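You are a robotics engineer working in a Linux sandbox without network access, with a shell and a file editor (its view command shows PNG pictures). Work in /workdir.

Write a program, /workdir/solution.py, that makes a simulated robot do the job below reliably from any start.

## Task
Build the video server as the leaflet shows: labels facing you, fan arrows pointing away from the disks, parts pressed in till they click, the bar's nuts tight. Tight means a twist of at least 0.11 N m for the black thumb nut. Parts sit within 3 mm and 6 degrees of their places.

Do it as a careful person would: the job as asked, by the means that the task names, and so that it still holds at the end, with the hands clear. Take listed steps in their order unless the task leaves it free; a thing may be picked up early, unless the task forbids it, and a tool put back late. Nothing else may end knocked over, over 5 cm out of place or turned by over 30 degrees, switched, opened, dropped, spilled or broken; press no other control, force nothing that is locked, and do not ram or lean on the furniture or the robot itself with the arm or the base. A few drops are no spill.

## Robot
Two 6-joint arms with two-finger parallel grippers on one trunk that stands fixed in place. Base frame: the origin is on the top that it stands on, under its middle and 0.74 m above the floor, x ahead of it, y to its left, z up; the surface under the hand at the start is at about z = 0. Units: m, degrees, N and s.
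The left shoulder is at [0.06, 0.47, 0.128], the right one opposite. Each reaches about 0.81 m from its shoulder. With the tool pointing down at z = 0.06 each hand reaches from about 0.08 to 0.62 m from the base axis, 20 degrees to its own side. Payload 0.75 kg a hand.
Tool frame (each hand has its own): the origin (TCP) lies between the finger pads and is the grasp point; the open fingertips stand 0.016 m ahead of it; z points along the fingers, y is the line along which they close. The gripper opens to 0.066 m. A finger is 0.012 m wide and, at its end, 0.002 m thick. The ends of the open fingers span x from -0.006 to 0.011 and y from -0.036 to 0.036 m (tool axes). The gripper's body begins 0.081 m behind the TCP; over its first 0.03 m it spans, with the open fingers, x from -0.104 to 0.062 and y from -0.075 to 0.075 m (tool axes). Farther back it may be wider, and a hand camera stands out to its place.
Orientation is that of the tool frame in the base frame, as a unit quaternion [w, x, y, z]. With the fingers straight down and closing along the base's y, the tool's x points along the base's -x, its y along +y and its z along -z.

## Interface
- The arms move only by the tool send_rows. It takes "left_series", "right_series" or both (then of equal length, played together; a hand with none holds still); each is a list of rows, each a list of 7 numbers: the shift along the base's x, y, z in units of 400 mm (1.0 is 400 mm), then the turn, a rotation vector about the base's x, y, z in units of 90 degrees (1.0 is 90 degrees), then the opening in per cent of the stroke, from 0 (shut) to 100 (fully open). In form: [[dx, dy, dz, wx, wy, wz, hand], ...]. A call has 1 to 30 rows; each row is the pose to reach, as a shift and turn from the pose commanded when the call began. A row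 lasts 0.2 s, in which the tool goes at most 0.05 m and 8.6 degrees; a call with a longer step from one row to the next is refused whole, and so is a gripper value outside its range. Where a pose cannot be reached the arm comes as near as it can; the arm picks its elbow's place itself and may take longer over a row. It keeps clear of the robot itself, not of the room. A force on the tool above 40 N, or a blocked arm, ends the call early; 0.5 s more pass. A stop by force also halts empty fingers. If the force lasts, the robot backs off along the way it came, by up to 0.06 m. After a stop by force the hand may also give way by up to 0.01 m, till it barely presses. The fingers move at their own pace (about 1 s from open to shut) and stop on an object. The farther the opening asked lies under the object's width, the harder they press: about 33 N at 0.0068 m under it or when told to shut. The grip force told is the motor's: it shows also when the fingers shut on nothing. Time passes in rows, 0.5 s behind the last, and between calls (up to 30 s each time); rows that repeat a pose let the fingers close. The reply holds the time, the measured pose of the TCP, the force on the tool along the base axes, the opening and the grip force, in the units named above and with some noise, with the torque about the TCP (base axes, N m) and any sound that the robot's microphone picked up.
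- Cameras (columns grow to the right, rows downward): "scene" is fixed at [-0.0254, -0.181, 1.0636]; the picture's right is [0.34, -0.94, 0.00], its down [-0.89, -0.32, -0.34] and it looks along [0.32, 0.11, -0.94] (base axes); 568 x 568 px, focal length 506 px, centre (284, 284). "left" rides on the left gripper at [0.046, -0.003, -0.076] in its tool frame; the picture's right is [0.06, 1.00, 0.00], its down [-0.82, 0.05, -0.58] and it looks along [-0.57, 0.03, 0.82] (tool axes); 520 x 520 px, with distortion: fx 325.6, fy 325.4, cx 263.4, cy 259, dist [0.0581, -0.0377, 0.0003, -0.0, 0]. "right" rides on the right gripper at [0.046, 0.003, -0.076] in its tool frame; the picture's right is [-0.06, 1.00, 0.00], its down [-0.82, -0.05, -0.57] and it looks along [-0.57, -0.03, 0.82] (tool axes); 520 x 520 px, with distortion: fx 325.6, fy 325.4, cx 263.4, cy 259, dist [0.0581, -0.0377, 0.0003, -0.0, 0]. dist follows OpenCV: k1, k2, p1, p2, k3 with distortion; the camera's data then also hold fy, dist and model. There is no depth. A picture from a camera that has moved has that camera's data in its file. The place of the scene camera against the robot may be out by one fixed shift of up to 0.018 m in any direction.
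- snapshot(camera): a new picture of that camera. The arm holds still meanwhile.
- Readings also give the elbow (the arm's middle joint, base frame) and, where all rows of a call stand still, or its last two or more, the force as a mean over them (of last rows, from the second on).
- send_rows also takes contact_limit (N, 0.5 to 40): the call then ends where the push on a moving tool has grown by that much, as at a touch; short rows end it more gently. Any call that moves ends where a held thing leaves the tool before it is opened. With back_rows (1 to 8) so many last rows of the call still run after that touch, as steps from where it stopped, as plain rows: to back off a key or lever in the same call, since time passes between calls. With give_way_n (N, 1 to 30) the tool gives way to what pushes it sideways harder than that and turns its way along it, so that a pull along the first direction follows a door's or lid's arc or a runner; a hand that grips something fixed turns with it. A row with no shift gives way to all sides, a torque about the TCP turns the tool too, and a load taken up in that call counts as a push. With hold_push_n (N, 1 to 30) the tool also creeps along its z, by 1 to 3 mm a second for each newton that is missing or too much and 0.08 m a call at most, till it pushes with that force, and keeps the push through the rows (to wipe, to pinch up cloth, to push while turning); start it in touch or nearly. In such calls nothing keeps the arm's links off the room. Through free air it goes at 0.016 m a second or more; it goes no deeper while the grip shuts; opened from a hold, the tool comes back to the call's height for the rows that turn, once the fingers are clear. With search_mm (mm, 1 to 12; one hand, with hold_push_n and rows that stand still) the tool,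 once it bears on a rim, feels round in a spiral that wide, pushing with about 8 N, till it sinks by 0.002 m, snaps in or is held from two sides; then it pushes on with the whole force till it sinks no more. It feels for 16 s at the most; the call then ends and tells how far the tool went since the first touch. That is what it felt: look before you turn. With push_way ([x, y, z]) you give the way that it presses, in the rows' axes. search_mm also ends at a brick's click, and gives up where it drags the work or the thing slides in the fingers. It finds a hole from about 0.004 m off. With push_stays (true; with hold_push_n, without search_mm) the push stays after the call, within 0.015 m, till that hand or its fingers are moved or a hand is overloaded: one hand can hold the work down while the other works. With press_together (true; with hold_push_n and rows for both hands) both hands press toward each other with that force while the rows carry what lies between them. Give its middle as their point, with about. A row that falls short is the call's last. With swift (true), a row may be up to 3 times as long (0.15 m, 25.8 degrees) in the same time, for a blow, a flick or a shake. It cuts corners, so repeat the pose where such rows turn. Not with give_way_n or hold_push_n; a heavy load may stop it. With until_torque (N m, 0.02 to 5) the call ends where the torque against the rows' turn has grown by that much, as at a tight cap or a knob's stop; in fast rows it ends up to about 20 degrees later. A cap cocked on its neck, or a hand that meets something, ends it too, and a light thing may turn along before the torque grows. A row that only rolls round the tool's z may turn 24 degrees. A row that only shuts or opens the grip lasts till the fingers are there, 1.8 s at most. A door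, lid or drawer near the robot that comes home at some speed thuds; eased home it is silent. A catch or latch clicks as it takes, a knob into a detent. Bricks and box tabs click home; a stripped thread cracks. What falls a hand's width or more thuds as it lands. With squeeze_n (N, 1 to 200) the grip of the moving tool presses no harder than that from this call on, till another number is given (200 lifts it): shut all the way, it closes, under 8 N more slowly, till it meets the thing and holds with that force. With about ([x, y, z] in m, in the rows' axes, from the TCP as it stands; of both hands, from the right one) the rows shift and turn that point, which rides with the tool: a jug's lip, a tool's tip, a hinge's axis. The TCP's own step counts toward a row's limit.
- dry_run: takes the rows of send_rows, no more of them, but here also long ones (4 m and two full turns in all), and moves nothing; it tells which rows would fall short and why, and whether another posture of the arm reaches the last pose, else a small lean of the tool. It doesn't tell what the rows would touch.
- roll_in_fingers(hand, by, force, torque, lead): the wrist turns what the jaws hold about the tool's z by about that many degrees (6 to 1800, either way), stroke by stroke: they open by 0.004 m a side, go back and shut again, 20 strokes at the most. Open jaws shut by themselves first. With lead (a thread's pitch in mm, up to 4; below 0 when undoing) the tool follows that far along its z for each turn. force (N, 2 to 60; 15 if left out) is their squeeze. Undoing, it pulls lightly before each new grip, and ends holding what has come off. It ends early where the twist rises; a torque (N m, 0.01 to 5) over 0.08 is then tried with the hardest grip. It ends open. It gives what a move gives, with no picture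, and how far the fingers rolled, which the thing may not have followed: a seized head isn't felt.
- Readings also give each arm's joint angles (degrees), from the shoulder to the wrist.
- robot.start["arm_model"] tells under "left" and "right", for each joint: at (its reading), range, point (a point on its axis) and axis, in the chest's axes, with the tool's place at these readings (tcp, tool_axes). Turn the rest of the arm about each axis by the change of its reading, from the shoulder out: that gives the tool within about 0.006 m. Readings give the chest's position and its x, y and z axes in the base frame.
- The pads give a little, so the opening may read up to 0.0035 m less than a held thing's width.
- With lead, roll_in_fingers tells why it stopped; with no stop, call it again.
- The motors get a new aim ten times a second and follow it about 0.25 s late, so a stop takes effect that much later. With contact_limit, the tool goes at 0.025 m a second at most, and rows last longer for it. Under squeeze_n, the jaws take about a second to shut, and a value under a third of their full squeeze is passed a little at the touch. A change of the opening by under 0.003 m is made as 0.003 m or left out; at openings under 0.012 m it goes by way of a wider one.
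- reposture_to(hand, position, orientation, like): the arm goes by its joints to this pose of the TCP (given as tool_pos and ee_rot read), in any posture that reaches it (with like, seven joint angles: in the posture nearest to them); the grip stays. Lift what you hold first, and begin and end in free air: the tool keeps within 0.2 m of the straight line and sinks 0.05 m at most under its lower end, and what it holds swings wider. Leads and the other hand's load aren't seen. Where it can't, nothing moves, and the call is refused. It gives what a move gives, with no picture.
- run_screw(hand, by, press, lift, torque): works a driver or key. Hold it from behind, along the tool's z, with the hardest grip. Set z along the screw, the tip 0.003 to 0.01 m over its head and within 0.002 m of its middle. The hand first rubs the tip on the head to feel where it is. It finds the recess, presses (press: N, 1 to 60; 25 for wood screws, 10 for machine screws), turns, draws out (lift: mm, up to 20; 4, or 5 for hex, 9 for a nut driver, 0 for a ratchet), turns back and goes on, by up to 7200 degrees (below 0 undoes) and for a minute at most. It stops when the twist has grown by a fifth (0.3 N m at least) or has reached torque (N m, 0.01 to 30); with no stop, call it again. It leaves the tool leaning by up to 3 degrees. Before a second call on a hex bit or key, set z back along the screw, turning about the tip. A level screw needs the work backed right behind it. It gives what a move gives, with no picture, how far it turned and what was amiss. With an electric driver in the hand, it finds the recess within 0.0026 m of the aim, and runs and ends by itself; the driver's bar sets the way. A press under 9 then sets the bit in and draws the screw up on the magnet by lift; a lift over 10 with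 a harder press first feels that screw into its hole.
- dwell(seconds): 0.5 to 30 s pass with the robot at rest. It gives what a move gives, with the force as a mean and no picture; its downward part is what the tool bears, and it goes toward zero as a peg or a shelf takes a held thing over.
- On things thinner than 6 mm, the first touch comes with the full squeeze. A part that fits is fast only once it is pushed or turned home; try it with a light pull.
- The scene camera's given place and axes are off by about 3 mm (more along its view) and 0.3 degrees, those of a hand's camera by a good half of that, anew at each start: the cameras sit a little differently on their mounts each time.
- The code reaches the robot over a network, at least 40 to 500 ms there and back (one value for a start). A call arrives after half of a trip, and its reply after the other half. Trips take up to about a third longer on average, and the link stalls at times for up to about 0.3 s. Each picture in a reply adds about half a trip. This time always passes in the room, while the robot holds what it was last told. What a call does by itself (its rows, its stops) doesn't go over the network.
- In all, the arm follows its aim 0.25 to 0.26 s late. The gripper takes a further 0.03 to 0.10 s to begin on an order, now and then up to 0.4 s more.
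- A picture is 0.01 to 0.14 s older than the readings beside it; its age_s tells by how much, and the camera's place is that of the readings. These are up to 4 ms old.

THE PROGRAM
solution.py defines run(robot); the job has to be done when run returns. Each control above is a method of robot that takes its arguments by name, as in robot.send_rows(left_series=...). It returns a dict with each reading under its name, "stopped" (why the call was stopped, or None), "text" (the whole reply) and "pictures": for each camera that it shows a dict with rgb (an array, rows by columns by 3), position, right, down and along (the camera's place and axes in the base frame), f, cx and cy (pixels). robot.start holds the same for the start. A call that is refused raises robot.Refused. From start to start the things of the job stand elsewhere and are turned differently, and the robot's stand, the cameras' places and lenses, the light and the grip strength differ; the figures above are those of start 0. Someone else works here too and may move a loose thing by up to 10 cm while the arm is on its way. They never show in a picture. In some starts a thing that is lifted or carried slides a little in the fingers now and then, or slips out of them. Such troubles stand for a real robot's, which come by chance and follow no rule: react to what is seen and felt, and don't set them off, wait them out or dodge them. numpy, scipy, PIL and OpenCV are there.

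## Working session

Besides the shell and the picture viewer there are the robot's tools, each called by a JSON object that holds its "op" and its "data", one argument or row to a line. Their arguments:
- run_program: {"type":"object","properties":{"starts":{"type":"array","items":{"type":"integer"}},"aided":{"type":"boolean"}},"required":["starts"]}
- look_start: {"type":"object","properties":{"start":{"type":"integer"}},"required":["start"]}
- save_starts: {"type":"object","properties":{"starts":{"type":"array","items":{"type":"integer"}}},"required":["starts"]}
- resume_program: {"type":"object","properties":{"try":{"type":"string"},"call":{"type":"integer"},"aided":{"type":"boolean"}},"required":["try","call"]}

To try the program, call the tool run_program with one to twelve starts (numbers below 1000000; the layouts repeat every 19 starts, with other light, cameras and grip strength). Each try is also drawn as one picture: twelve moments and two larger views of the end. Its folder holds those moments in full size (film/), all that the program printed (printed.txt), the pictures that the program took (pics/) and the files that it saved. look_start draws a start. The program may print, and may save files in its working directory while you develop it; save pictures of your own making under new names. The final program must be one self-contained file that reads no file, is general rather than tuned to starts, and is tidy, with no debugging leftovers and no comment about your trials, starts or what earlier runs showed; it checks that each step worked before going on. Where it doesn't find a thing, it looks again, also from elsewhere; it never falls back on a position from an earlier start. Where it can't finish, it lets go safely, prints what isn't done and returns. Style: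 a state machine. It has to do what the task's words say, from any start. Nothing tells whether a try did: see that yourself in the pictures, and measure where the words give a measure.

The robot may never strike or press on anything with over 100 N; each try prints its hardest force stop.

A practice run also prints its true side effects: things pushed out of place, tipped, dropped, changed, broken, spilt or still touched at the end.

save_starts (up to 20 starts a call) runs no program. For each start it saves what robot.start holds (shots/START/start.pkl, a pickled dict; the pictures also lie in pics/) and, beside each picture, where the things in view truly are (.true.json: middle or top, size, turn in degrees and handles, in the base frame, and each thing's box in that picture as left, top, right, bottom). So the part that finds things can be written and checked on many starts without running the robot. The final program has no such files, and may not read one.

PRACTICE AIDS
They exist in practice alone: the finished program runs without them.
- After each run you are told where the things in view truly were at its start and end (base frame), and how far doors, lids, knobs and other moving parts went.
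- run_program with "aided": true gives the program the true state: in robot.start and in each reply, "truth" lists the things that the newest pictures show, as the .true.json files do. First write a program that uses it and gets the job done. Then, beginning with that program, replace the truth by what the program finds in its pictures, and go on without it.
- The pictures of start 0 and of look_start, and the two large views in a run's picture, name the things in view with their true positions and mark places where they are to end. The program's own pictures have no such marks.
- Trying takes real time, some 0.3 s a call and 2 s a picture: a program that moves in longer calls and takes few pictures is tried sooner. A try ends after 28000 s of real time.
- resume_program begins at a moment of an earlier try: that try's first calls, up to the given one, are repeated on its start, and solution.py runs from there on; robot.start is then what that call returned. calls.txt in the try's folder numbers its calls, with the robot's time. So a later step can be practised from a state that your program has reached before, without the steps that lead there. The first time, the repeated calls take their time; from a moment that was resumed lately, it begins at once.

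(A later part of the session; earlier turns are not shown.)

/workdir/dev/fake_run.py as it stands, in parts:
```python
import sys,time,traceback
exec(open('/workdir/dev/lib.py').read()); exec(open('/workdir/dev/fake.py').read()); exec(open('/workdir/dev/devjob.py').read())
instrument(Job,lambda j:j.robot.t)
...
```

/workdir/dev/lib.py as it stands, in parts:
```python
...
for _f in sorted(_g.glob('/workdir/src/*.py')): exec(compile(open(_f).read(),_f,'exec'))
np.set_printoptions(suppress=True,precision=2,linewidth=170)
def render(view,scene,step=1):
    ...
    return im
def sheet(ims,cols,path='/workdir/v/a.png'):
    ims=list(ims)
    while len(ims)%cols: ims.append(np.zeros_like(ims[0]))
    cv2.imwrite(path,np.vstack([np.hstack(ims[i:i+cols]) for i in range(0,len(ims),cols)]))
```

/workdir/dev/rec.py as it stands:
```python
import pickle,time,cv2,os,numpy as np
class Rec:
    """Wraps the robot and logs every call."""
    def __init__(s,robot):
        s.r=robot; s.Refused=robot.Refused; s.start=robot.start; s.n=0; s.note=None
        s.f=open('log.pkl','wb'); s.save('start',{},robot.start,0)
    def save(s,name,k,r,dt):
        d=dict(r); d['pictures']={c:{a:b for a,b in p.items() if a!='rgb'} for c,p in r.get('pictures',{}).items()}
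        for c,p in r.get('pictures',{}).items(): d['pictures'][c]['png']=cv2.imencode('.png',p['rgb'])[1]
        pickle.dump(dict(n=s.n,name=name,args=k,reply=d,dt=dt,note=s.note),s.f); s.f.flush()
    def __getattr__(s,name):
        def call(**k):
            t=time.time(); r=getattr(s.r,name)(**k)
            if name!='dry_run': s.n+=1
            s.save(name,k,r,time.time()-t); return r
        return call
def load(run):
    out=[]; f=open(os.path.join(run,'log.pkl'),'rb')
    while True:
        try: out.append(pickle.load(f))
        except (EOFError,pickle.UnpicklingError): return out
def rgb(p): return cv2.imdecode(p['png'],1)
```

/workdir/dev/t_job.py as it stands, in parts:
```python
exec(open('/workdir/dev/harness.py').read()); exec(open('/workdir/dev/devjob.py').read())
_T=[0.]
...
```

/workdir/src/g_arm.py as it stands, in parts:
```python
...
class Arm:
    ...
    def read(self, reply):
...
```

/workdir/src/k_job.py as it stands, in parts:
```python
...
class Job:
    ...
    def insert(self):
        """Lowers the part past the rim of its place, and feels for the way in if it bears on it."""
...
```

```bash
cd /workdir; cp -r src runs/012_src; cat > dev/replay.py <<'E'
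"""Replays a logged try with the source it ran with. usage: exec, then job=replay('012',start,n) stops when call n+1 is asked for."""
import sys,glob as _g,time; sys.path.insert(0,'/workdir/dev')
import rec
class Stop(BaseException): pass
class Replay:
    class Refused(Exception): pass
    def __init__(s,run):
        s.log=rec.load(run); s.n=0; s.until=1e9; s.start=s.full(0); s.hook=None
    def full(s,n):
        r=dict(s.log[n]['reply']); r['pictures']={c:dict(p,rgb=rec.rgb(p)) for c,p in r['pictures'].items()}; return r
    def __getattr__(s,name):
        def call(**k):
            if s.n>=s.until or s.n+1>=len(s.log): raise Stop
            s.n+=1; assert s.log[s.n]['name']==name,(s.n,name,s.log[s.n]['name']); return s.full(s.n)
        return call
def load_src(batch):
    for f in sorted(_g.glob(f'/workdir/runs/{batch}_src/*.py')): exec(compile(open(f).read(),f,'exec'),globals())
    t=open('/workdir/dev/lib.py').read(); exec(t[t.index('np.set_printoptions'):],globals())
def replay(batch,start,n=1e9,quiet=True):
    R=Replay(f'/workdir/runs/{batch}_start{start}'); R.until=n; job=Job(R); JOB[:]=[job]
    import io,contextlib
    with contextlib.redirect_stdout(io.StringIO()) if quiet else contextlib.nullcontext():
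        try: job.run()
        except Stop: pass
    return job
JOB=[]
def new_code(job,*names):
    """Takes the present versions of some source files."""
    for n in names: f=_g.glob(f'/workdir/src/{n}_*.py')[0]; exec(compile(open(f).read(),f,'exec'),globals())
    for o in [job,job.finder,*job.arms,*job.finder.views,*(a.lag for a in job.arms)]: o.__class__=globals()[type(o).__name__]
E
cat > /tmp/brief.sh <<'E'
#!/bin/bash
# brief.sh run from to
awk -v a=$2 -v b=$3 '$1 ~ /^[0-9]+$/ {n=$1} n>=a && n<=b' /workdir/runs/$1/out.txt | grep -v "^      [a-z]* [a-z].* share .* ev \|Not done\|release  \|check  \| is in\|! None | snap\|^      ? " | sed 's/cpu  0\../ /; s/  */ /g; s/clicked/c/; s/ ev \[0.\]//; s/stopped in row//; s/; the comm.*|\(.*|\)/\1/' | cut -c1-${4:-125}
E
chmod +x /tmp/brief.sh; /tmp/brief.sh 012_start4 150 300; echo; /tmp/brief.sh 012_start7 50 150 150
```

```text
 151 279.6 cpu 1.4 r search missing {'push pin': 1, 'case fan': 1} at [ 31.77 -236.88]
 154 286.5 l search missing {'push pin': 1, 'case fan': 1} at [174. 518.]
 156 290.4 l search missing {'push pin': 1, 'case fan': 1} at [178. 54.]
 158 296.1 l search missing {'push pin': 1, 'case fan': 1} at [-196. 328.]
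 161 303.6 r search missing {'push pin': 1, 'case fan': 1} at [ 190. -206.]
 163 307.5 r search missing {'case fan': 1} at [-132. -372.]
 166 313.2 l search missing {'case fan': 1} at [-104. 196.]
 169 319.2 cpu 1.0 r search missing {'case fan': 1} at [ -78. -304.]
 171 322.3 cpu 1.1 r search missing {'case fan': 1} at [-110. -202.]
 174 328.9 l search missing {'case fan': 1} at [-130. 488.]
 176 335.5 l search missing {'case fan': 1} at [180. -76.]
 179 345.1 r search missing {'case fan': 1} at [ 164. -348.]
 181 348.8 r search missing {'case fan': 1} at [-196. -58.]
 184 355.3 l search missing {'case fan': 1} at [ 82. 364.]
 184 355.3 l plan push pin right w13 ->seat [-64. -54. 30.] cost 13.1 tilt 37/53 q [[51, 15, 122, -8, 79, 170], [84, 48, 67, 
 187 363.4 r approach push pin [-113.4 -355.5 14.6] up [1. 0. 0.] share 0.85
 190 368.1 r grasp width 11.5 miss [-0.5 -0.1 0.6 -0.1 -0.1 -0.1]
 193 378.3 r carry share 0.91 in hand [-0.2 -0.1 0.5 0.1 0.9 0.1]
 !  3 (right hand): it sank and bears again, or is held from two sides; the com | snap | []
 197 388.8 r insert height -0.0 miss [ 0. 0. 0. -0. 0. 0.] c True F [-0.6, -4.4, 0.7]
 197 388.8 r press height -0.0 miss [ 0. 0. 0. -0. 0. 0.] c True F [-0.6, -4.4, 0.7]
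 200 392.8 r plan memory module right w4 ->seat [-16. -90. 33.] cost 0.2 tilt 1/0 q [[38, 5, 123, -2, 50, -52], [59, 31, 80, 
 202 396.9 r approach memory module [ -12.7 -305.5 22.8] up [ 0.02 -0. 1. ] share 0.62 ev [16. 0.]
 205 401.7 r grasp width 2.2 miss [-0. -0.5 0.4 0.2 0.1 0.2]
 207 405.9 r carry share 0.67 in hand [-0.6 -0.1 0.2 -0.1 -0.5 -0.1] ev [16. 0.]
 213 414.0 r insert height 5.4 miss [ 0.4 0.2 0. 0.1 -0.3 0.1] c False F [1.1, 2.3, 12.1]
 214 416.0 r press height 0.1 miss [-0.5 -0.1 -0. -0.3 0.5 0.1] c True F [-0.7, -1.8, 11.0]
 219 423.2 r examine memory module [ -55.4 -305.5 23.5] up [0. 0. 1.] share 0.73 ev [ 0. -6.]
 221 426.1 r examine memory module [ -55.5 -305.5 23.3] up [-0.01 0. 1. ] share 0.75 ev [ 0. -13.]
 221 426.1 r plan memory module right w4 ->seat [ 12. -90. 33.] cost 0.2 tilt 1/0 q [[42, 1, 129, 1, 50, -49], [56, 34, 75, 0
 223 429.6 r approach memory module [ -55.2 -305.5 23.3] up [-0.01 0. 1. ] share 0.73 ev [ 0. -13.]
 226 434.5 r grasp width 2.2 miss [-0.2 -0.6 0.4 -0.1 -0.2 0.2]
 228 438.8 r carry share 0.69 in hand [-3.9 -0.3 5.4 0.3 -9.1 -0.4] ev [ 0. -13.]
 228 438.8 r plan memory module right w3 ->seat [ 12. -90. 33.] cost 0.3 tilt 0/9 q [[56, 32, 72, 0, 75, -35], [58, 39, 65, -
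 230 441.6 r carry share 0.80 in hand [-0.1 -0.1 0.2 0.2 0.9 0.1] ev [ 0. -13.]
 234 447.3 r insert height 3.1 miss [-0. 1.8 0. 0.3 -0.1 0.1] c False F [3.1, 6.1, 8.7]
 237 467.7 r press height 0.8 miss [ 2. 3.3 -0. -0.1 2.1 0.3] c False F [-14.0, -7.8, 11.8]
Trouble in press: the memory module does not click
 240 470.0 r recover 
 240 470.0 r plan memory module right w3 ->seat [ 12. -90. 33.] cost 0.2 tilt 9/8 q [[57, 39, 59, -2, 89, -34], [57, 38, 67, 
 242 472.6 r carry share 0.78 in hand [ 0.3 -0. -0. 0.3 0.4 0.1] ev [ 0. -13.]
 246 478.4 r insert height 2.0 miss [ 0. 0.2 -0. 0. -0.2 0. ] c False F [4.4, 6.5, 8.9]
 249 498.8 r press height 0.1 miss [ 0.9 0.3 -0. -0.1 0.9 0.3] c False F [-4.2, -11.9, 12.7]
Trouble in press: the memory module does not click
 252 501.0 r recover 
 252 501.0 r plan memory module right w3 ->seat [ 12. -90. 33.] cost 0.2 tilt 8/7 q [[57, 37, 62, -3, 86, -34], [57, 37, 68, 
 254 503.6 r carry share 0.78 in hand [-0.1 0. 0.1 -0.2 0.5 0.1] ev [ 0. -13.]
 257 508.2 r insert height 1.1 miss [ 0.3 0.6 -0. 0. -0.1 0.2] c False F [0.9, 1.4, 4.7]
 260 528.6 r press height -1.1 miss [1.7 3.2 0. 0. 1.8 0.8] c False F [-12.7, -8.5, 6.6]
Trouble in press: the memory module does not click
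 263 530.9 r recover 
 263 530.9 r plan memory module right w3 ->seat [ 12. -90. 33.] cost 0.2 tilt 7/6 q [[56, 38, 62, -2, 86, -34], [57, 37, 69, 
 265 533.5 r carry share 0.75 in hand [-0. -0. -0.1 0.3 0.5 -0.1] ev [ 0. -13.]
 269 539.2 r insert height 1.2 miss [-0. 0.4 -0. -0.1 0.1 -0.2] c False F [0.0, 0.3, 4.4]
 272 559.6 r press height -1.4 miss [ 1.5 -0.1 0. 1.1 1.5 1.3] c False F [4.1, 16.5, 10.0]
Trouble in press: the memory module does not click
 275 561.8 r recover 
 275 561.8 r plan memory module right w3 ->seat [ 12. -90. 33.] cost 0.1 tilt 5/5 q [[56, 35, 66, -1, 82, -36], [57, 36, 70, 
 277 564.4 r carry share 0.66 in hand [ 0.1 -0. -0.1 0.1 0.5 -0.2] ev [ 0. -13.]
 282 571.2 r insert height 0.2 miss [ 0.3 -0.3 -0. -0.3 0. 0.1] c False F [-0.2, -0.2, 3.4]
 285 591.6 r press height -2.2 miss [ 0.3 0.1 0. 0.6 0.3 -0.4] c False F [-1.6, -10.7, 10.6]
Trouble in press: the memory module does not click
 288 593.8 r recover 
 288 593.8 r plan memory module right w3 ->seat [ 12. -90. 33.] cost 0.1 tilt 4/4 q [[56, 34, 68, -2, 81, -34], [56, 36, 71, 
 290 596.4 r carry share 0.59 in hand [-0.1 -0. -0.1 0. 0.1 0.1] ev [ 0. -13.]
 294 602.0 r insert height -1.0 miss [ 0. 0.3 -0. -0.2 -0.1 -0. ] c False F [1.6, 3.9, 3.8]
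 297 622.4 r press height -3.4 miss [ 0.2 0.9 -0. -0.2 0.6 -0.8] c False F [-4.7, -17.6, 9.8]
Trouble in press: the memory module does not click
 300 624.6 r recover 
 300 624.6 r plan memory module right w3 ->seat [ 12. -90. 33.] cost 0.1 tilt 4/3 q [[56, 35, 67, -1, 81, -33], [56, 35, 71, 

 51 95.4 r insert height -0.6 miss [ 0.1 -0.3 -0. -0.1 -0. -0.1] c False F [-3.8, -8.1, -1.9]
 56 100.6 r plan push pin right w13 ->spot [-100. -180. 15.] cost 19.4 tilt 8/8 q [[28, -6, 142, -17, 39, 57], [63, 10, 119, -5, 43, -16]]
 58 106.7 r approach push pin [ -33.8 -420.1 6.4] up [ 1. -0. -0.] share 0.96
 61 112.4 r grasp width 11.4 miss [-0.5 -0.1 -0.3 0.1 0. 0.1]
 63 118.0 r carry share 0.71 in hand [-0.9 0.1 -0.5 -0. -0.1 -0.1]
 65 121.5 r set_down height -0.4 miss [ 0.6 -0. -0. 0. -0.1 0.1] c False F [0.5, 1.4, 4.8]
 68 125.6 r plan push pin right w13 ->rack [ 135. -340. 19.] cost 13.1 tilt 53/38 q [[53, 6, 151, 137, 32, -164], [13, 45, 66, 17, 98, 38]]
 71 135.6 r approach push pin [-100.4 -180.1 14.5] up [ 1. -0. 0.] share 0.86
 74 140.4 r grasp width 11.4 miss [-0.7 0.8 1.3 0.2 -0.1 0.1]
 77 149.1 r carry share 0.84 in hand [-1.6 -0.1 6.5 -0.1 1.7 -0.2]
 77 149.1 r plan push pin right w12 ->rack [ 135. -340. 19.] cost 9.3 tilt 37/36 q [[13, 43, 65, 17, 100, 39], [37, 14, 119, -60, 34, -88]]
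 80 159.0 r carry 
Trouble in carry: the push pin is not in the hand
 82 162.2 r recover 
 84 164.1 r search missing {} at [ 148.2 -341.7]
 84 164.1 r plan push pin right w13 ->spot [-180. -140. 7.] cost 19.5 tilt 0/0 q [[27, 26, 93, -7, 61, 94], [78, 16, 112, -8, 52, -15]]
 87 173.3 r approach push pin [ 130.3 -320.7 14.5] up [ 1. -0. 0.] share 0.97
 91 180.4 r grasp width 11.4 miss [ 0.8 -0.7 0.3 -0.1 -0.2 -0.1]
 94 188.3 r carry share 0.65 in hand [-0.8 0.1 0. -0.1 1.2 -0.1]
 96 191.9 r set_down height -0.4 miss [-0.4 1.1 0. -0.2 -0.1 0.2] c False F [0.0, 3.9, 6.2]
 99 195.9 r plan push pin right w13 ->rack [ 135. -340. 19.] cost 13.2 tilt 53/38 q [[67, 9, 149, 135, 33, -164], [13, 45, 67, 17, 98, 38]]
 102 204.6 r approach push pin [-181.9 -139.7 6.6] up [1. 0. 0.01] share 0.77
 105 209.8 r grasp width 11.7 miss [-1.6 -0.2 1.2 0.2 0.3 0.1]
 108 218.1 r carry share 0.85 in hand [-2.3 -0.2 5.7 0.4 -1.3 0.2]
 108 218.1 r plan push pin right w13 ->rack [ 135. -340. 19.] cost 9.5 tilt 37/39 q [[13, 44, 65, 16, 100, 39], [13, 45, 65, 17, 100, 38]]
 110 221.0 r carry share 0.91 in hand [-0. -0. 0. 0. -0.2 0. ]
 114 227.4 r insert height 4.0 miss [ 0.4 -0.6 0. 0.2 -0.1 -0.1] c False F [-0.8, -0.5, 10.5]
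 117 231.8 r plan push pin right w13 ->seat [ -64. -126. 30.] cost 1.6 tilt 0/0 q [[24, 25, 93, -7, 62, 7], [64, 23, 94, -7, 63, -29]]
 119 235.1 r approach push pin [ 135.3 -340.3 19.2] up [0. 0. 1.] share 0.31
 121 237.7 r search missing {} at [ 135.3 -340.3]
 121 237.7 r plan 
Trouble in plan: no grip takes the push pin to its seat
 123 241.1 r recover 
 123 241.1 r plan push pin right w13 ->rack [ 135. -340. 19.] cost 14.2 tilt 37/53 q [[7, 39, 81, 10, 93, 24], [6, 18, 126, 82, 41, -132]]
 125 244.0 r approach push pin [ 95.8 -412.3 6.3] up [ 1. -0. 0.] share 1.00
 128 249.7 r grasp width 11.4 miss [-0. -1. 1.2 -0.1 0.2 -0.5]
 130 255.9 r carry share 0.37 in hand [-0.9 0. 0.9 -0.1 -0.1 0.1]
 133 260.9 r insert height 1.6 miss [-0. 0. 0. 0. 0.1 -0.1] c False F [2.0, 1.1, 5.4]
 136 265.0 r plan push pin right w13 ->seat [ -64. -126. 30.] cost 1.6 tilt 0/0 q [[24, 25, 93, -7, 62, 7], [64, 23, 94, -7, 63, -29]]
 138 268.8 r approach push pin [ 134.9 -340.4 19. ] up [ 0. -0. 1.] share 0.99
 142 276.1 r grasp width 11.4 miss [ 0. -0.6 -0.8 -0.3 -0.1 0. ]
 144 281.6 r carry share 0.81 in hand [-0.9 -0.1 -0.8 0. -2.5 0. ]
 148 288.3 r insert height 4.5 miss [-0.1 0.7 0. 0.2 -0.5 0.1] c False F [-2.7, -4.3, 7.6]
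 149 290.6 r press height -1.5 miss [-0.1 0.3 -0. -0.3 0.2 0.2] c True F [1.6, 3.9, 8.9]
```

```bash
cd /workdir; cat > /tmp/m.py <<'E'
import sys,cv2,numpy as np,glob
# m.py cols size crop(x0,y0,w in 1040 px) files...
cols,size=int(sys.argv[1]),int(sys.argv[2]); c=eval(sys.argv[3]); ims=[]
for a in sys.argv[4:]:
    r,n=a.split(':')
    for k in n.split(','):
        f=glob.glob('/workdir/runs/%s/o%04d_*.jpg'%(r.replace('s','_start'),int(k)))[0]; im=cv2.imread(f)
        if c: im=im[c[1]:c[1]+c[2],c[0]:c[0]+c[2]]
        im=cv2.resize(im,(size,size),interpolation=cv2.INTER_AREA); cv2.putText(im,r+':'+k,(2,size-5),0,.5,(255,0,255)); ims.append(im)
while len(ims)%cols: ims.append(np.zeros_like(ims[0]))
cv2.imwrite('/workdir/v/a.png',np.vstack([np.hstack(ims[i:i+cols]) for i in range(0,len(ims),cols)]))
E
python /tmp/m.py 3 500 "(230,130,600)" 012s4:207,228,230,242,290,302
```

```text
(no output)
```

View /workdir/v/a.png

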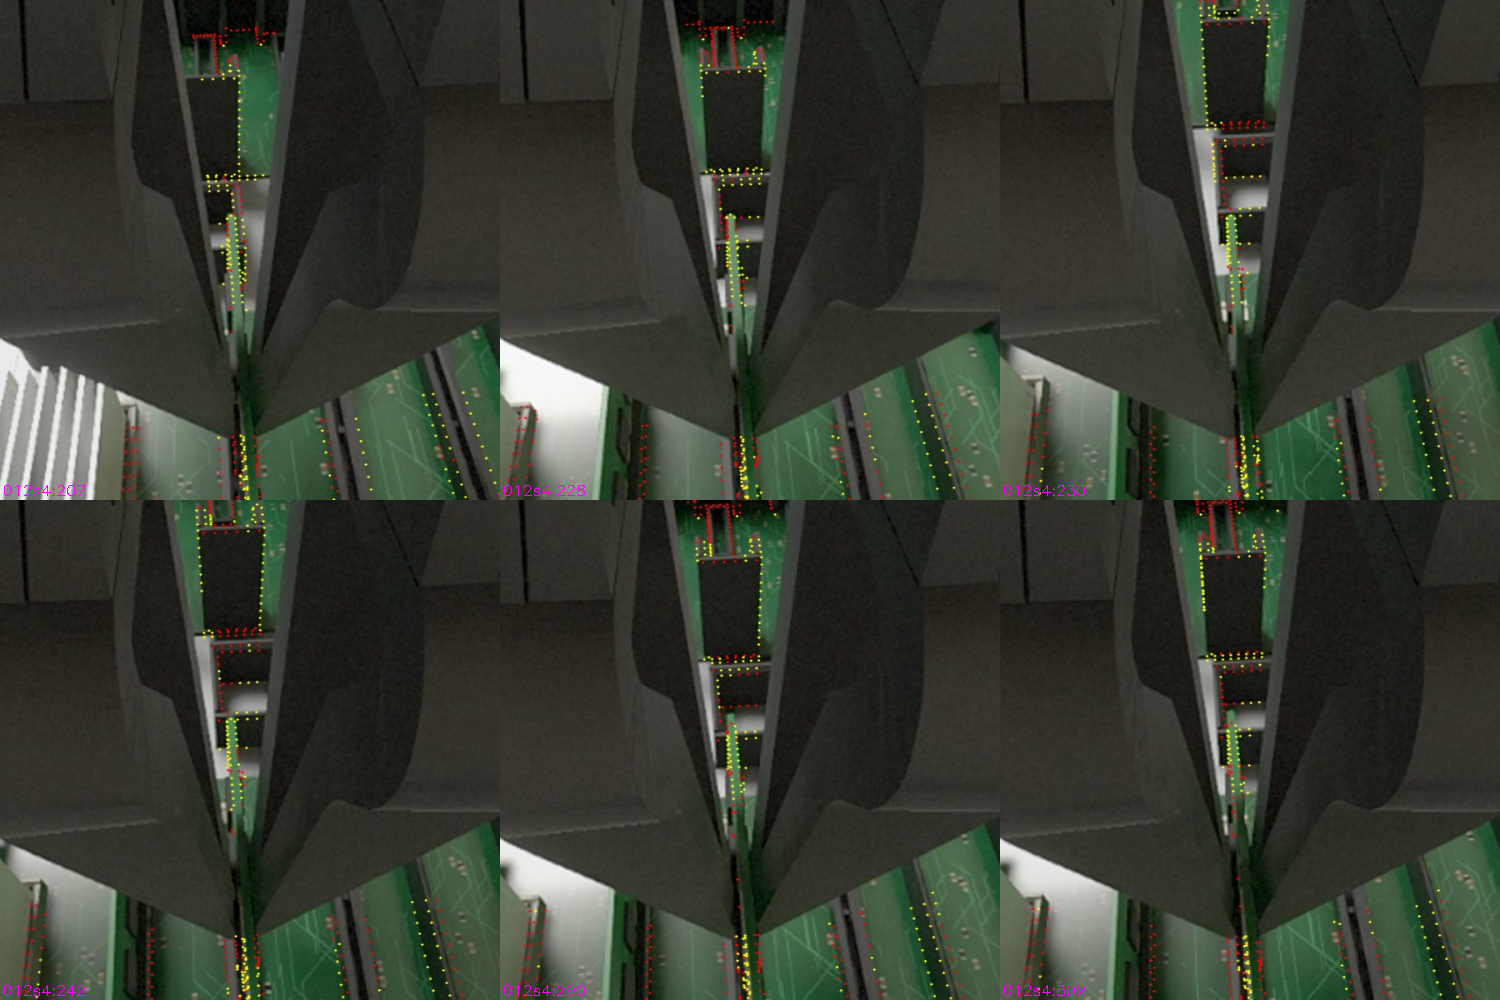

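```bash
cd /workdir; ls; wc -l src/*.py dev/*.py; ls runs | tail -20
```

```text
dev
mont.py
pics
runs
shots
solution.py
src
start0
v
    94 src/a_math.py
    95 src/b_solids.py
   191 src/c_models.py
   260 src/d_vision.py
   119 src/e_kinematics.py
    98 src/f_relief.py
   458 src/g_arm.py
   174 src/h_kinds.py
   335 src/i_finding.py
   139 src/j_planning.py
   338 src/k_job.py
    22 dev/cal4.py
    32 dev/calmodel.py
    26 dev/devjob.py
   127 dev/fake.py
     8 dev/fake_run.py
    21 dev/find_test.py
    47 dev/fingerfit.py
    41 dev/fiterr.py
    23 dev/geo.py
    14 dev/grip.py
    25 dev/harness.py
    42 dev/kin.py
    30 dev/lagdata.py
    18 dev/lagfit.py
    22 dev/lib.py
    32 dev/loc.py
    39 dev/plan_test.py
    22 dev/rec.py
    63 dev/refine.py
    30 dev/replay.py
    70 dev/sfm.py
     7 dev/show.py
    18 dev/surveys.py
    27 dev/t_job.py
    36 dev/t_lag.py
    56 dev/t_nut.py
    69 dev/t_phys1.py
    84 dev/t_phys2.py
    21 dev/t_survey.py
    64 dev/views.py
  3437 total
008_start0
008_start12
009_start1
009_start10
009_start4
009_start5
009_start6
009_start8
010_start1
010_start12
011_start1
011_start12
011_start9
012_src
012_start0
012_start1
012_start2
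012_start3
012_start4
012_start7
```

```bash
cd /workdir; cat src/a_math.py src/b_solids.py src/c_models.py
```

```text
import collections
import contextlib
import copy
import functools
import os

os.environ.setdefault("OPENBLAS_NUM_THREADS", "1")

import cv2
import numpy as np
from scipy.sparse.csgraph import dijkstra
from scipy.spatial.transform import Rotation

cv2.setNumThreads(1)


# ----------------------------------------------------------------------------
# Poses: 4 x 4 matrices, lengths in mm, angles in degrees
# ----------------------------------------------------------------------------

rad, deg, norm, inv = np.radians, np.degrees, np.linalg.norm, np.linalg.inv
X, Y, Z = np.eye(3)


def shift(x=0.0, y=0.0, z=0.0):
    pose = np.eye(4)
    pose[:3, 3] = x, y, z
    return pose


def turn(vector):
    pose = np.eye(4)
    pose[:3, :3] = cv2.Rodrigues(rad(np.asarray(vector, float)))[0]
    return pose


def rx(angle):
    return turn(angle * X)


def ry(angle):
    return turn(angle * Y)


def rz(angle):
    return turn(angle * Z)


def turn_of(pose):
    return deg(Rotation.from_matrix(pose[:3, :3]).as_rotvec())


def yaw_of(vector):
    return deg(np.arctan2(vector[1], vector[0]))


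def wrap(angle, period=360):
    return (angle + period / 2) % period - period / 2


def unit(vector):
    return vector / np.maximum(norm(vector, axis=-1, keepdims=True), 1e-9)


def apply(pose, points):
    return np.asarray(points, float) @ pose[:3, :3].T + pose[:3, 3]


def placed(pose, point):
    """The pose with its origin put at the point."""
    pose = pose.copy()
    pose[:3, 3] = point
    return pose


def nudged(pose, step):
    """The pose shifted and turned about its own origin, in the outer axes."""
    return placed(turn(step[3:]) @ pose, pose[:3, 3] + step[:3])


def step_between(a, b):
    """The step with which nudged(a, step) is b."""
    return np.r_[b[:3, 3] - a[:3, 3], turn_of(b @ inv(a))]


def gap_between(a, b):
    step = step_between(a, b)
    return norm(step[:3]), norm(step[3:])


def spread(*sigmas):
    return np.diag(np.square(np.array(sigmas, float)))


# ----------------------------------------------------------------------------
# Shapes made of convex solids
# ----------------------------------------------------------------------------

class Solid:
    """A convex solid between two matching polygons."""

    def __init__(self, low, high, colour, smooth=False):
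        n = len(low)
        self.corners = np.vstack([low, high]).astype(float)
        self.colour = np.array(colour, float)
        faces = [(i, (i + 1) % n, n + (i + 1) % n, n + i) for i in range(n)]
        faces += [range(n), range(n, 2 * n)]
        middle = self.corners.mean(0)
        planes = []
        for face in faces:
            points = self.corners[list(face)]
            normal = unit(np.cross(points, np.roll(points, -1, 0)).sum(0))
            normal *= np.sign(normal @ (points.mean(0) - middle))
            planes.append(np.r_[normal, normal @ points.mean(0)])
        self.planes = np.array(planes)
        self.edges = []
        for i in range(n):
            j = (i + 1) % n
            self.edges += [(i, j, i, n, False), (n + i, n + j, i, n + 1, False),
                           (j, n + j, i, j, smooth)]

    def outward(self):
        """Where a thin solid faces, away from the origin."""
        return np.eye(3)[np.ptp(self.corners, axis=0).argmin()] * np.sign(self.corners.mean(0))


def prism(outline, span, colour, axis=2, smooth=False):
    """An outline in the two other axes, drawn out along the given axis."""
    low, high = (np.insert(np.array(outline, float), axis, end, 1) for end in span)
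    return Solid(low, high, colour, smooth)


def box(xs, ys, zs, colour):
    outline = [(xs[0], ys[0]), (xs[1], ys[0]), (xs[1], ys[1]), (xs[0], ys[1])]
    return prism(outline, zs, colour)


def rod(centre, diameter, span, colour, axis=2):
    angles = np.linspace(0, 2 * np.pi, 20, endpoint=False)
    outline = np.c_[np.cos(angles), np.sin(angles)] * diameter * 0.504 + centre
    return prism(outline, span, colour, axis, smooth=True)


def around(centre, size):
    return centre - size / 2, centre + size / 2


def walls(xs, ys, zs, thickness, colour):
    """Four walls with these outer bounds."""
    inner = xs[0] + thickness, xs[1] - thickness
    return [box((xs[0], inner[0]), ys, zs, colour), box((inner[1], xs[1]), ys, zs, colour),
            box(inner, (ys[0], ys[0] + thickness), zs, colour),
            box(inner, (ys[1] - thickness, ys[1]), zs, colour)]


class Shape:
    """Solids, with points sampled along their edges. Those in plain only hide others.
    Marks are thin solids that tell the sides of a part apart, the most telling one first."""

    def __init__(self, solids, spacing=2.0, plain=(), marks=()):
        solids, self.marks = [*marks, *solids], marks
        self.solids = solids + list(plain)
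        self.corners = np.vstack([s.corners for s in self.solids])
        self.starts = np.cumsum([0] + [len(s.corners) for s in self.solids[:-1]])
        self.low, self.high = self.corners.min(0), self.corners.max(0)
        rows = [np.zeros((0, 14))]
        for k, solid in enumerate(solids):
            for i, j, f, g, smooth in solid.edges:
                a, b = solid.corners[[i, j]]
                if norm(b - a) < 0.5:
                    continue
                n = max(1, int(norm(b - a) / spacing))
                points = a + np.outer((np.arange(n) + 0.5) / n, b - a)
                rest = np.r_[unit(b - a), solid.planes[f, :3], solid.planes[g, :3], smooth, k]
                rows.append(np.c_[points, np.tile(rest, (n, 1))])
        rows = np.vstack(rows)
        self.points, self.tangents = rows[:, :3], rows[:, 3:6]
        self.sides, self.smooth = rows[:, 6:12].reshape(-1, 2, 3), rows[:, 12] > 0
        self.outward = np.array([mark.outward() for mark in marks] + [np.zeros(3)] * len(solids))
        self.outward = self.outward[rows[:, 13].astype(int)]


class Body:
    """A shape at a pose."""

    def __init__(self, shape, pose):
        self.shape, self.pose = shape, pose


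# ----------------------------------------------------------------------------
# The kit. Its frame lies on the table under the middle of the chassis, x away
# from the robot and y toward the disks. A part's frame lies in its middle, with
# the kit's axes when the part is built in.
# ----------------------------------------------------------------------------

TABLE, BOARD, STEEL, WHITE = (58, 80, 100), (132, 130, 122), (128, 128, 126), (190, 185, 172)
BLACK, SOOT, GREEN, ORANGE = (34, 32, 33), (12, 12, 12), (26, 76, 36), (170, 80, 28)
LEAF, GOLD = (40, 110, 55), (110, 85, 30)
PURPLE, METAL, HOLDER = (90, 45, 125), (158, 155, 146), (125, 124, 120)
DISK_COLOURS = {"red": (150, 38, 36), "yellow": (185, 140, 22), "green": (40, 125, 58), "blue": (32, 68, 135)}
UNKNOWN = (np.nan,) * 3

BOARD_X, BOARD_Y, BOARD_TOP, FLOOR, PCB = (-130, 170), (-380, 380), 8.0, 15.8, 17.7
MAINBOARD, BACKPLANE = ((-96, 95), (-146, -34)), ((-72, 72), (30, 138))
PCB_Y, CPU_X, PIN_SPAN = -90.0, -64.2, 36.0
MEMORY_XS, CARD_X, POWER_X = (-16.0, 12.0), 42.0, 78.0
FAN_XS, FAN_Y = (-42.0, 42.0), -6.0
DISK_XS, DISK_Y = (-54.0, -18.0, 18.0, 54.0), 84.0
STUD_X, POST_TOP, STUD_TOP = 84.1, 93.6, 107.7
PIN_STANDS, STAND_TOP = ((135.3, -290.3), (135.3, -340.3)), 17.7
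MEMORY_RACKS, CARD_RACK, BAR_RACK = ((-55, -305), (-13, -305)), (32, -310), (10, 205)
DISK_RACKS = ((-50, 305), (-5, 305), (40, 305), (85, 305))


def channels(x, y, length, width, depth, zs, wall, colour):
    """Two facing U's that take the ends of a flat part; the length is over their backs."""
    solids = []
    for end in (-1, 1):
        back = y + end * length / 2
        solids.append(box(around(x, width), sorted((back, back - end * wall)), zs, colour))
        solids += [box(around(x + side * (width - wall) / 2, wall),
                       sorted((back - end * wall, back - end * depth)), zs, colour) for side in (-1, 1)]
    return solids


def chassis_shape():
    solids = [box((-100.5, 100.5), (148.4, 155.2), (BOARD_TOP, 78.1), BLACK),
              box((-100, 100), (-151, -148), (BOARD_TOP, 68.3), (105, 110, 105)),
              box(*MAINBOARD, (FLOOR, PCB), GREEN), box(*BACKPLANE, (FLOOR, PCB), GREEN),
              box(around(CPU_X, 27.8), around(PCB_Y, 27.8), (PCB, 20.9), (150, 135, 112))]
    solids += walls(around(CPU_X, 44.8), around(PCB_Y, 44.8), (PCB, 25.3), 1.5, WHITE)
    plain = [box((-100, 100), (-150, 150), (BOARD_TOP, FLOOR), STEEL)]
    for side in (-1, 1):
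        socket, stud = (CPU_X, PCB_Y + side * PIN_SPAN), (side * STUD_X, DISK_Y)
        solids += [rod(socket, 9.5, (PCB, 25.6), WHITE), rod(socket, 4.1, (25.6, 25.65), SOOT),
                   rod(stud, 4.9, (POST_TOP, STUD_TOP), (160, 145, 110)),
                   rod(stud, 10.4, (POST_TOP - 0.1, POST_TOP), METAL),
                   box(around(side * 98.4, 2), (-148, 150), (BOARD_TOP, 27.9), STEEL)]
        plain.append(rod(stud, 8.9, (FLOOR, POST_TOP - 0.1), (90, 110, 95)))
    for x, length in (*((x, 68) for x in MEMORY_XS), (CARD_X, 92)):
        solids.append(box(around(x, 8.1), around(PCB_Y, length), (PCB, 24), BLACK))
        solids += channels(x, PCB_Y, length + 5.8, 7.3, 6, (PCB, 34.8), 2, WHITE)
    solids += walls(around(POWER_X, 32.5), around(PCB_Y, 97.5), (PCB, 27.8), 3, BLACK)
    for x in FAN_XS:
        solids += walls(around(x, 65.9), around(FAN_Y, 30.8), (FLOOR, 30.9), 2.6, BLACK)
    for x in DISK_XS:
        solids += [box(around(x, 10.5), (DISK_Y - 39, DISK_Y - 6), (PCB, 23), BLACK),
                   box(around(x, 9.5), (DISK_Y + 0.4, DISK_Y + 40), (PCB, 22.6), BLACK)]
        solids += channels(x, DISK_Y, 106, 20.7, 12.8, (PCB, 56), 2.6, BLACK)
    return Shape(solids, 3.0, plain)


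def tray_shape():
    """The board that the kit lies on, with its racks."""
    solids = [box(BOARD_X, BOARD_Y, (0, BOARD_TOP), BOARD)]
    for x, y, length in ((-100.2, -205, 27.4), (-100.2, 205, 22.3), (-80.2, -305.2, 37.6), (-80.2, 305.1, 32.4)):
        solids.append(box(around(x, 10.6), around(y, length), (BOARD_TOP, 8.1), (175, 172, 160)))
    for stand in PIN_STANDS:
        solids += [rod(stand, 12.4, (BOARD_TOP, STAND_TOP), HOLDER),
                   rod(stand, 4.6, (STAND_TOP, STAND_TOP + 0.05), (60, 60, 58))]
    plain = [box(around(BAR_RACK[0] + side * 60, 5), around(BAR_RACK[1], 26), (BOARD_TOP, 17), HOLDER)
             for side in (-1, 1)]
    for rack in MEMORY_RACKS:
        plain += channels(*rack, 74, 7, 6, (BOARD_TOP, 25), 2, HOLDER)
    plain += channels(*CARD_RACK, 98, 7, 6, (BOARD_TOP, 28), 2, HOLDER)
    for rack in DISK_RACKS:
        plain += channels(*rack, 106, 21, 12, (BOARD_TOP, 30), 2.5, HOLDER)
    return Shape(solids, 3.0, plain)


def disk_shape(colour):
    return Shape([box((-7.5, 7.5), (-50, 50), (-32, 38), colour)], plain=[box((-2, 2), (4, 38), (-38, -32), BLACK)],
                 marks=[box((-7.55, -7.5), (-31, 31), (-7.7, 32.2), (170, 168, 165)),
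                        box((-5.7, 5.7), (-44, -27.8), (38, 38.05), WHITE)])


def memory_shape():
    solids = [box((-0.8, 0.8), (-34, 34), (-11, 15), LEAF), box((-0.8, 0.8), (-34, 34), (-15, -11), GOLD)]
    solids += [box((-2, 2), around(y * 15.5, 9.8), (-4.1, 5.1), BLACK) for y in (-1.5, -0.5, 0.5, 1.5)]
    return Shape(solids, 1.5, marks=[box((-0.85, -0.8), (-29.5, 0.6), (5.3, 14.2), WHITE)])


def card_shape():
    solids = [box((-0.8, 0.8), (-46, 46), (-21, 26), PURPLE), box((-0.8, 0.8), (-46, 46), (-26, -21), GOLD)]
    solids += [box((-5, 5), around(side * 27, 13.8), (-1.2, 11.2), (165, 130, 40)) for side in (-1, 1)]
    solids += [box((-2, 2), around(y * 23.8, 10), (-15.7, -6.6), BLACK) for y in (-1.5, -0.5, 0.5, 1.5)]
    return Shape(solids, 1.5, marks=[box((-0.85, -0.8), (-42, -15), (15, 24), WHITE)])


def power_shape():
    return Shape([box((-13, 13), (-46, 46), (-23, 23), ORANGE)],
                 marks=[box((-9, 9), (-39.5, 39.5), (23, 23.05), (105, 50, 20)),
                        box((-13.05, -13), (-33, 33), (-2, 18.4), WHITE)])


def fan_shape():
    return Shape([box((-30, 30), (-12.5, 12.5), (-30, 30), (42, 40, 40)),
                  rod((0, 0), 55, (-12.55, 12.55), (19, 19, 19), axis=1)], 1.5,
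                 marks=[prism([(-11.2, -1), (0, -11.2), (11.2, -1)], (30, 30.05), WHITE),
                        box((-4.5, 4.5), (-1, 10), (30, 30.05), WHITE),
                        rod((0, 0), 21.8, (-12.6, -12.5), (185, 185, 182), axis=1)])


def sink_shape():
    base, lug = -8.0, -6.5
    solids = [box((-20, 20), (-20, 20), (-14, base), METAL)]
    solids += [box(around((k - 4.5) * 4.33, 1.3), (-20, 20), (base, 14), (175, 172, 165)) for k in range(10)]
    for side in (-1, 1):
        solids += [box((-9.3, 9.3), sorted((side * 20, side * 43)), (lug - 3, lug), METAL),
                   rod((0, side * PIN_SPAN), 4.2, (lug, lug + 0.05), (45, 42, 38))]
    return Shape(solids, 1.5, [box((-19, 19), (-18.5, 18.5), (base, 6), (65, 62, 58))])


def bar_shape():
    solids = [box((-93, 93), (-9, 9), (-3, 3), (170, 170, 160))]
    solids += [rod((side * STUD_X, 0), 5.9, (3, 3.05), (70, 70, 66)) for side in (-1, 1)]
    return Shape(solids)


CHASSIS, TRAY = chassis_shape(), tray_shape()
TABLE_TOP = Shape([], plain=[box((-420, 420), (-700, 700), (-20, 0), TABLE)])
DISKS = {name: disk_shape(colour) for name, colour in DISK_COLOURS.items()}
MEMORY, CARD, POWER, FAN, SINK, BAR = (
    memory_shape(), card_shape(), power_shape(), fan_shape(), sink_shape(), bar_shape())
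PIN = Shape([rod((0, 0), 13, (-1.5, 10.5), WHITE), rod((0, 0), 4, (-10.5, -1.5), WHITE)], 1.2)
NUT = Shape([rod((0, 0), 19.7, (-6, 6), (42, 40, 40)), rod((0, 0), 5.5, (-6.05, 6.05), SOOT)])
LEAFLET = Shape([prism([(0, 0), (144, 263), (147, 261), (4, 0)], (-212, 212), (175, 165, 150), axis=1)], 3.0,
                [box((4, 175), (-212, 212), (0, 3), UNKNOWN)])
LEAFLET_PLACE = shift(200, 10, 0)
UNSURVEYED = Shape([], plain=[box((-480, 540), (-720, 720), (0, 95), UNKNOWN),
                              prism([(165, 0), (325, 300), (540, 300), (540, 0)], (-270, 290), UNKNOWN, axis=1)])
WALLS = Shape([], plain=[box((0, 160), (-100, 1400), (0, 500), UNKNOWN), box((-900, 0), (-160, 0), (0, 500), UNKNOWN)])
WALLS_PLACE = shift(385, -585, 0)

# The robot's own mounts, in its base frame.
STAND = Shape([], plain=[rod((0, 0), 100, (0, 110), UNKNOWN), rod((-10, 0), 55, (0, 500), UNKNOWN),
                         *(solid for y in (-470, 470) for solid in (
                             rod((60, y), 215, (0, 15), UNKNOWN), rod((60, y), 140, (0, 170), UNKNOWN)))])


# ----------------------------------------------------------------------------
# The hand, in the tool frame
# ----------------------------------------------------------------------------

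STROKE, TIP = 66.0, np.array([3.8, 0.0, 16.0])
FINGER_SECTIONS = ((16, -0.9, 8.5, -0.1, 0.5), (-20, -14.1, 20.4, 3.6, 18), (-40, -22, 27, 5.5, 24),
                   (-52, -25, 30, 6, 25), (-78, -22, 25, 6, 25))


def finger_solids(width, colour, grown=0.0):
    solids = []
    for side in (-1, 1):
        rings = [[(x, side * (width / 2 + y), z) for x, y in
                  ((low - grown, inner - grown), (high + grown, inner - grown),
                   (high + grown, outer + grown), (low - grown, outer + grown))]
                 for z, low, high, inner, outer in FINGER_SECTIONS]
        solids += [Solid(a, b, colour) for a, b in zip(rings, rings[1:])]
    return solids


@functools.lru_cache(32)
def finger_mask(width):
    """The fingers as something that hides what lies behind them."""
    return Shape([], plain=finger_solids(width, UNKNOWN, grown=0.5))


def fingertip_shape(width):
    """The fingers with edges to fit at their ends."""
    ends = finger_solids(width, BLACK)[::len(FINGER_SECTIONS) - 1]
    return Shape(ends, 1.0, finger_solids(width + 1, UNKNOWN)[1:len(FINGER_SECTIONS) - 1]
                 + finger_solids(width + 1, UNKNOWN)[len(FINGER_SECTIONS):])


HAND_BODY = [box((-21, 25), (-76, 76), (-101, -76), BLACK), box((25, 62), (-13, 13), (-95, -74), BLACK),
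             box((-40, 14), (-25, 25), (-140, -88), BLACK), box((-42, 40), (-35, 35), (-215, -135), BLACK),
             prism([(-110, -97), (-92, -97), (-40, -118), (-40, -136), (-78, -141), (-120, -122)],
                   (-25, 25), BLACK, axis=1)]
BACKDROP = Body(Shape([], plain=[box((-400, 400), (-400, 400), (60, 70), (170, 180, 185))]), np.eye(4))
```

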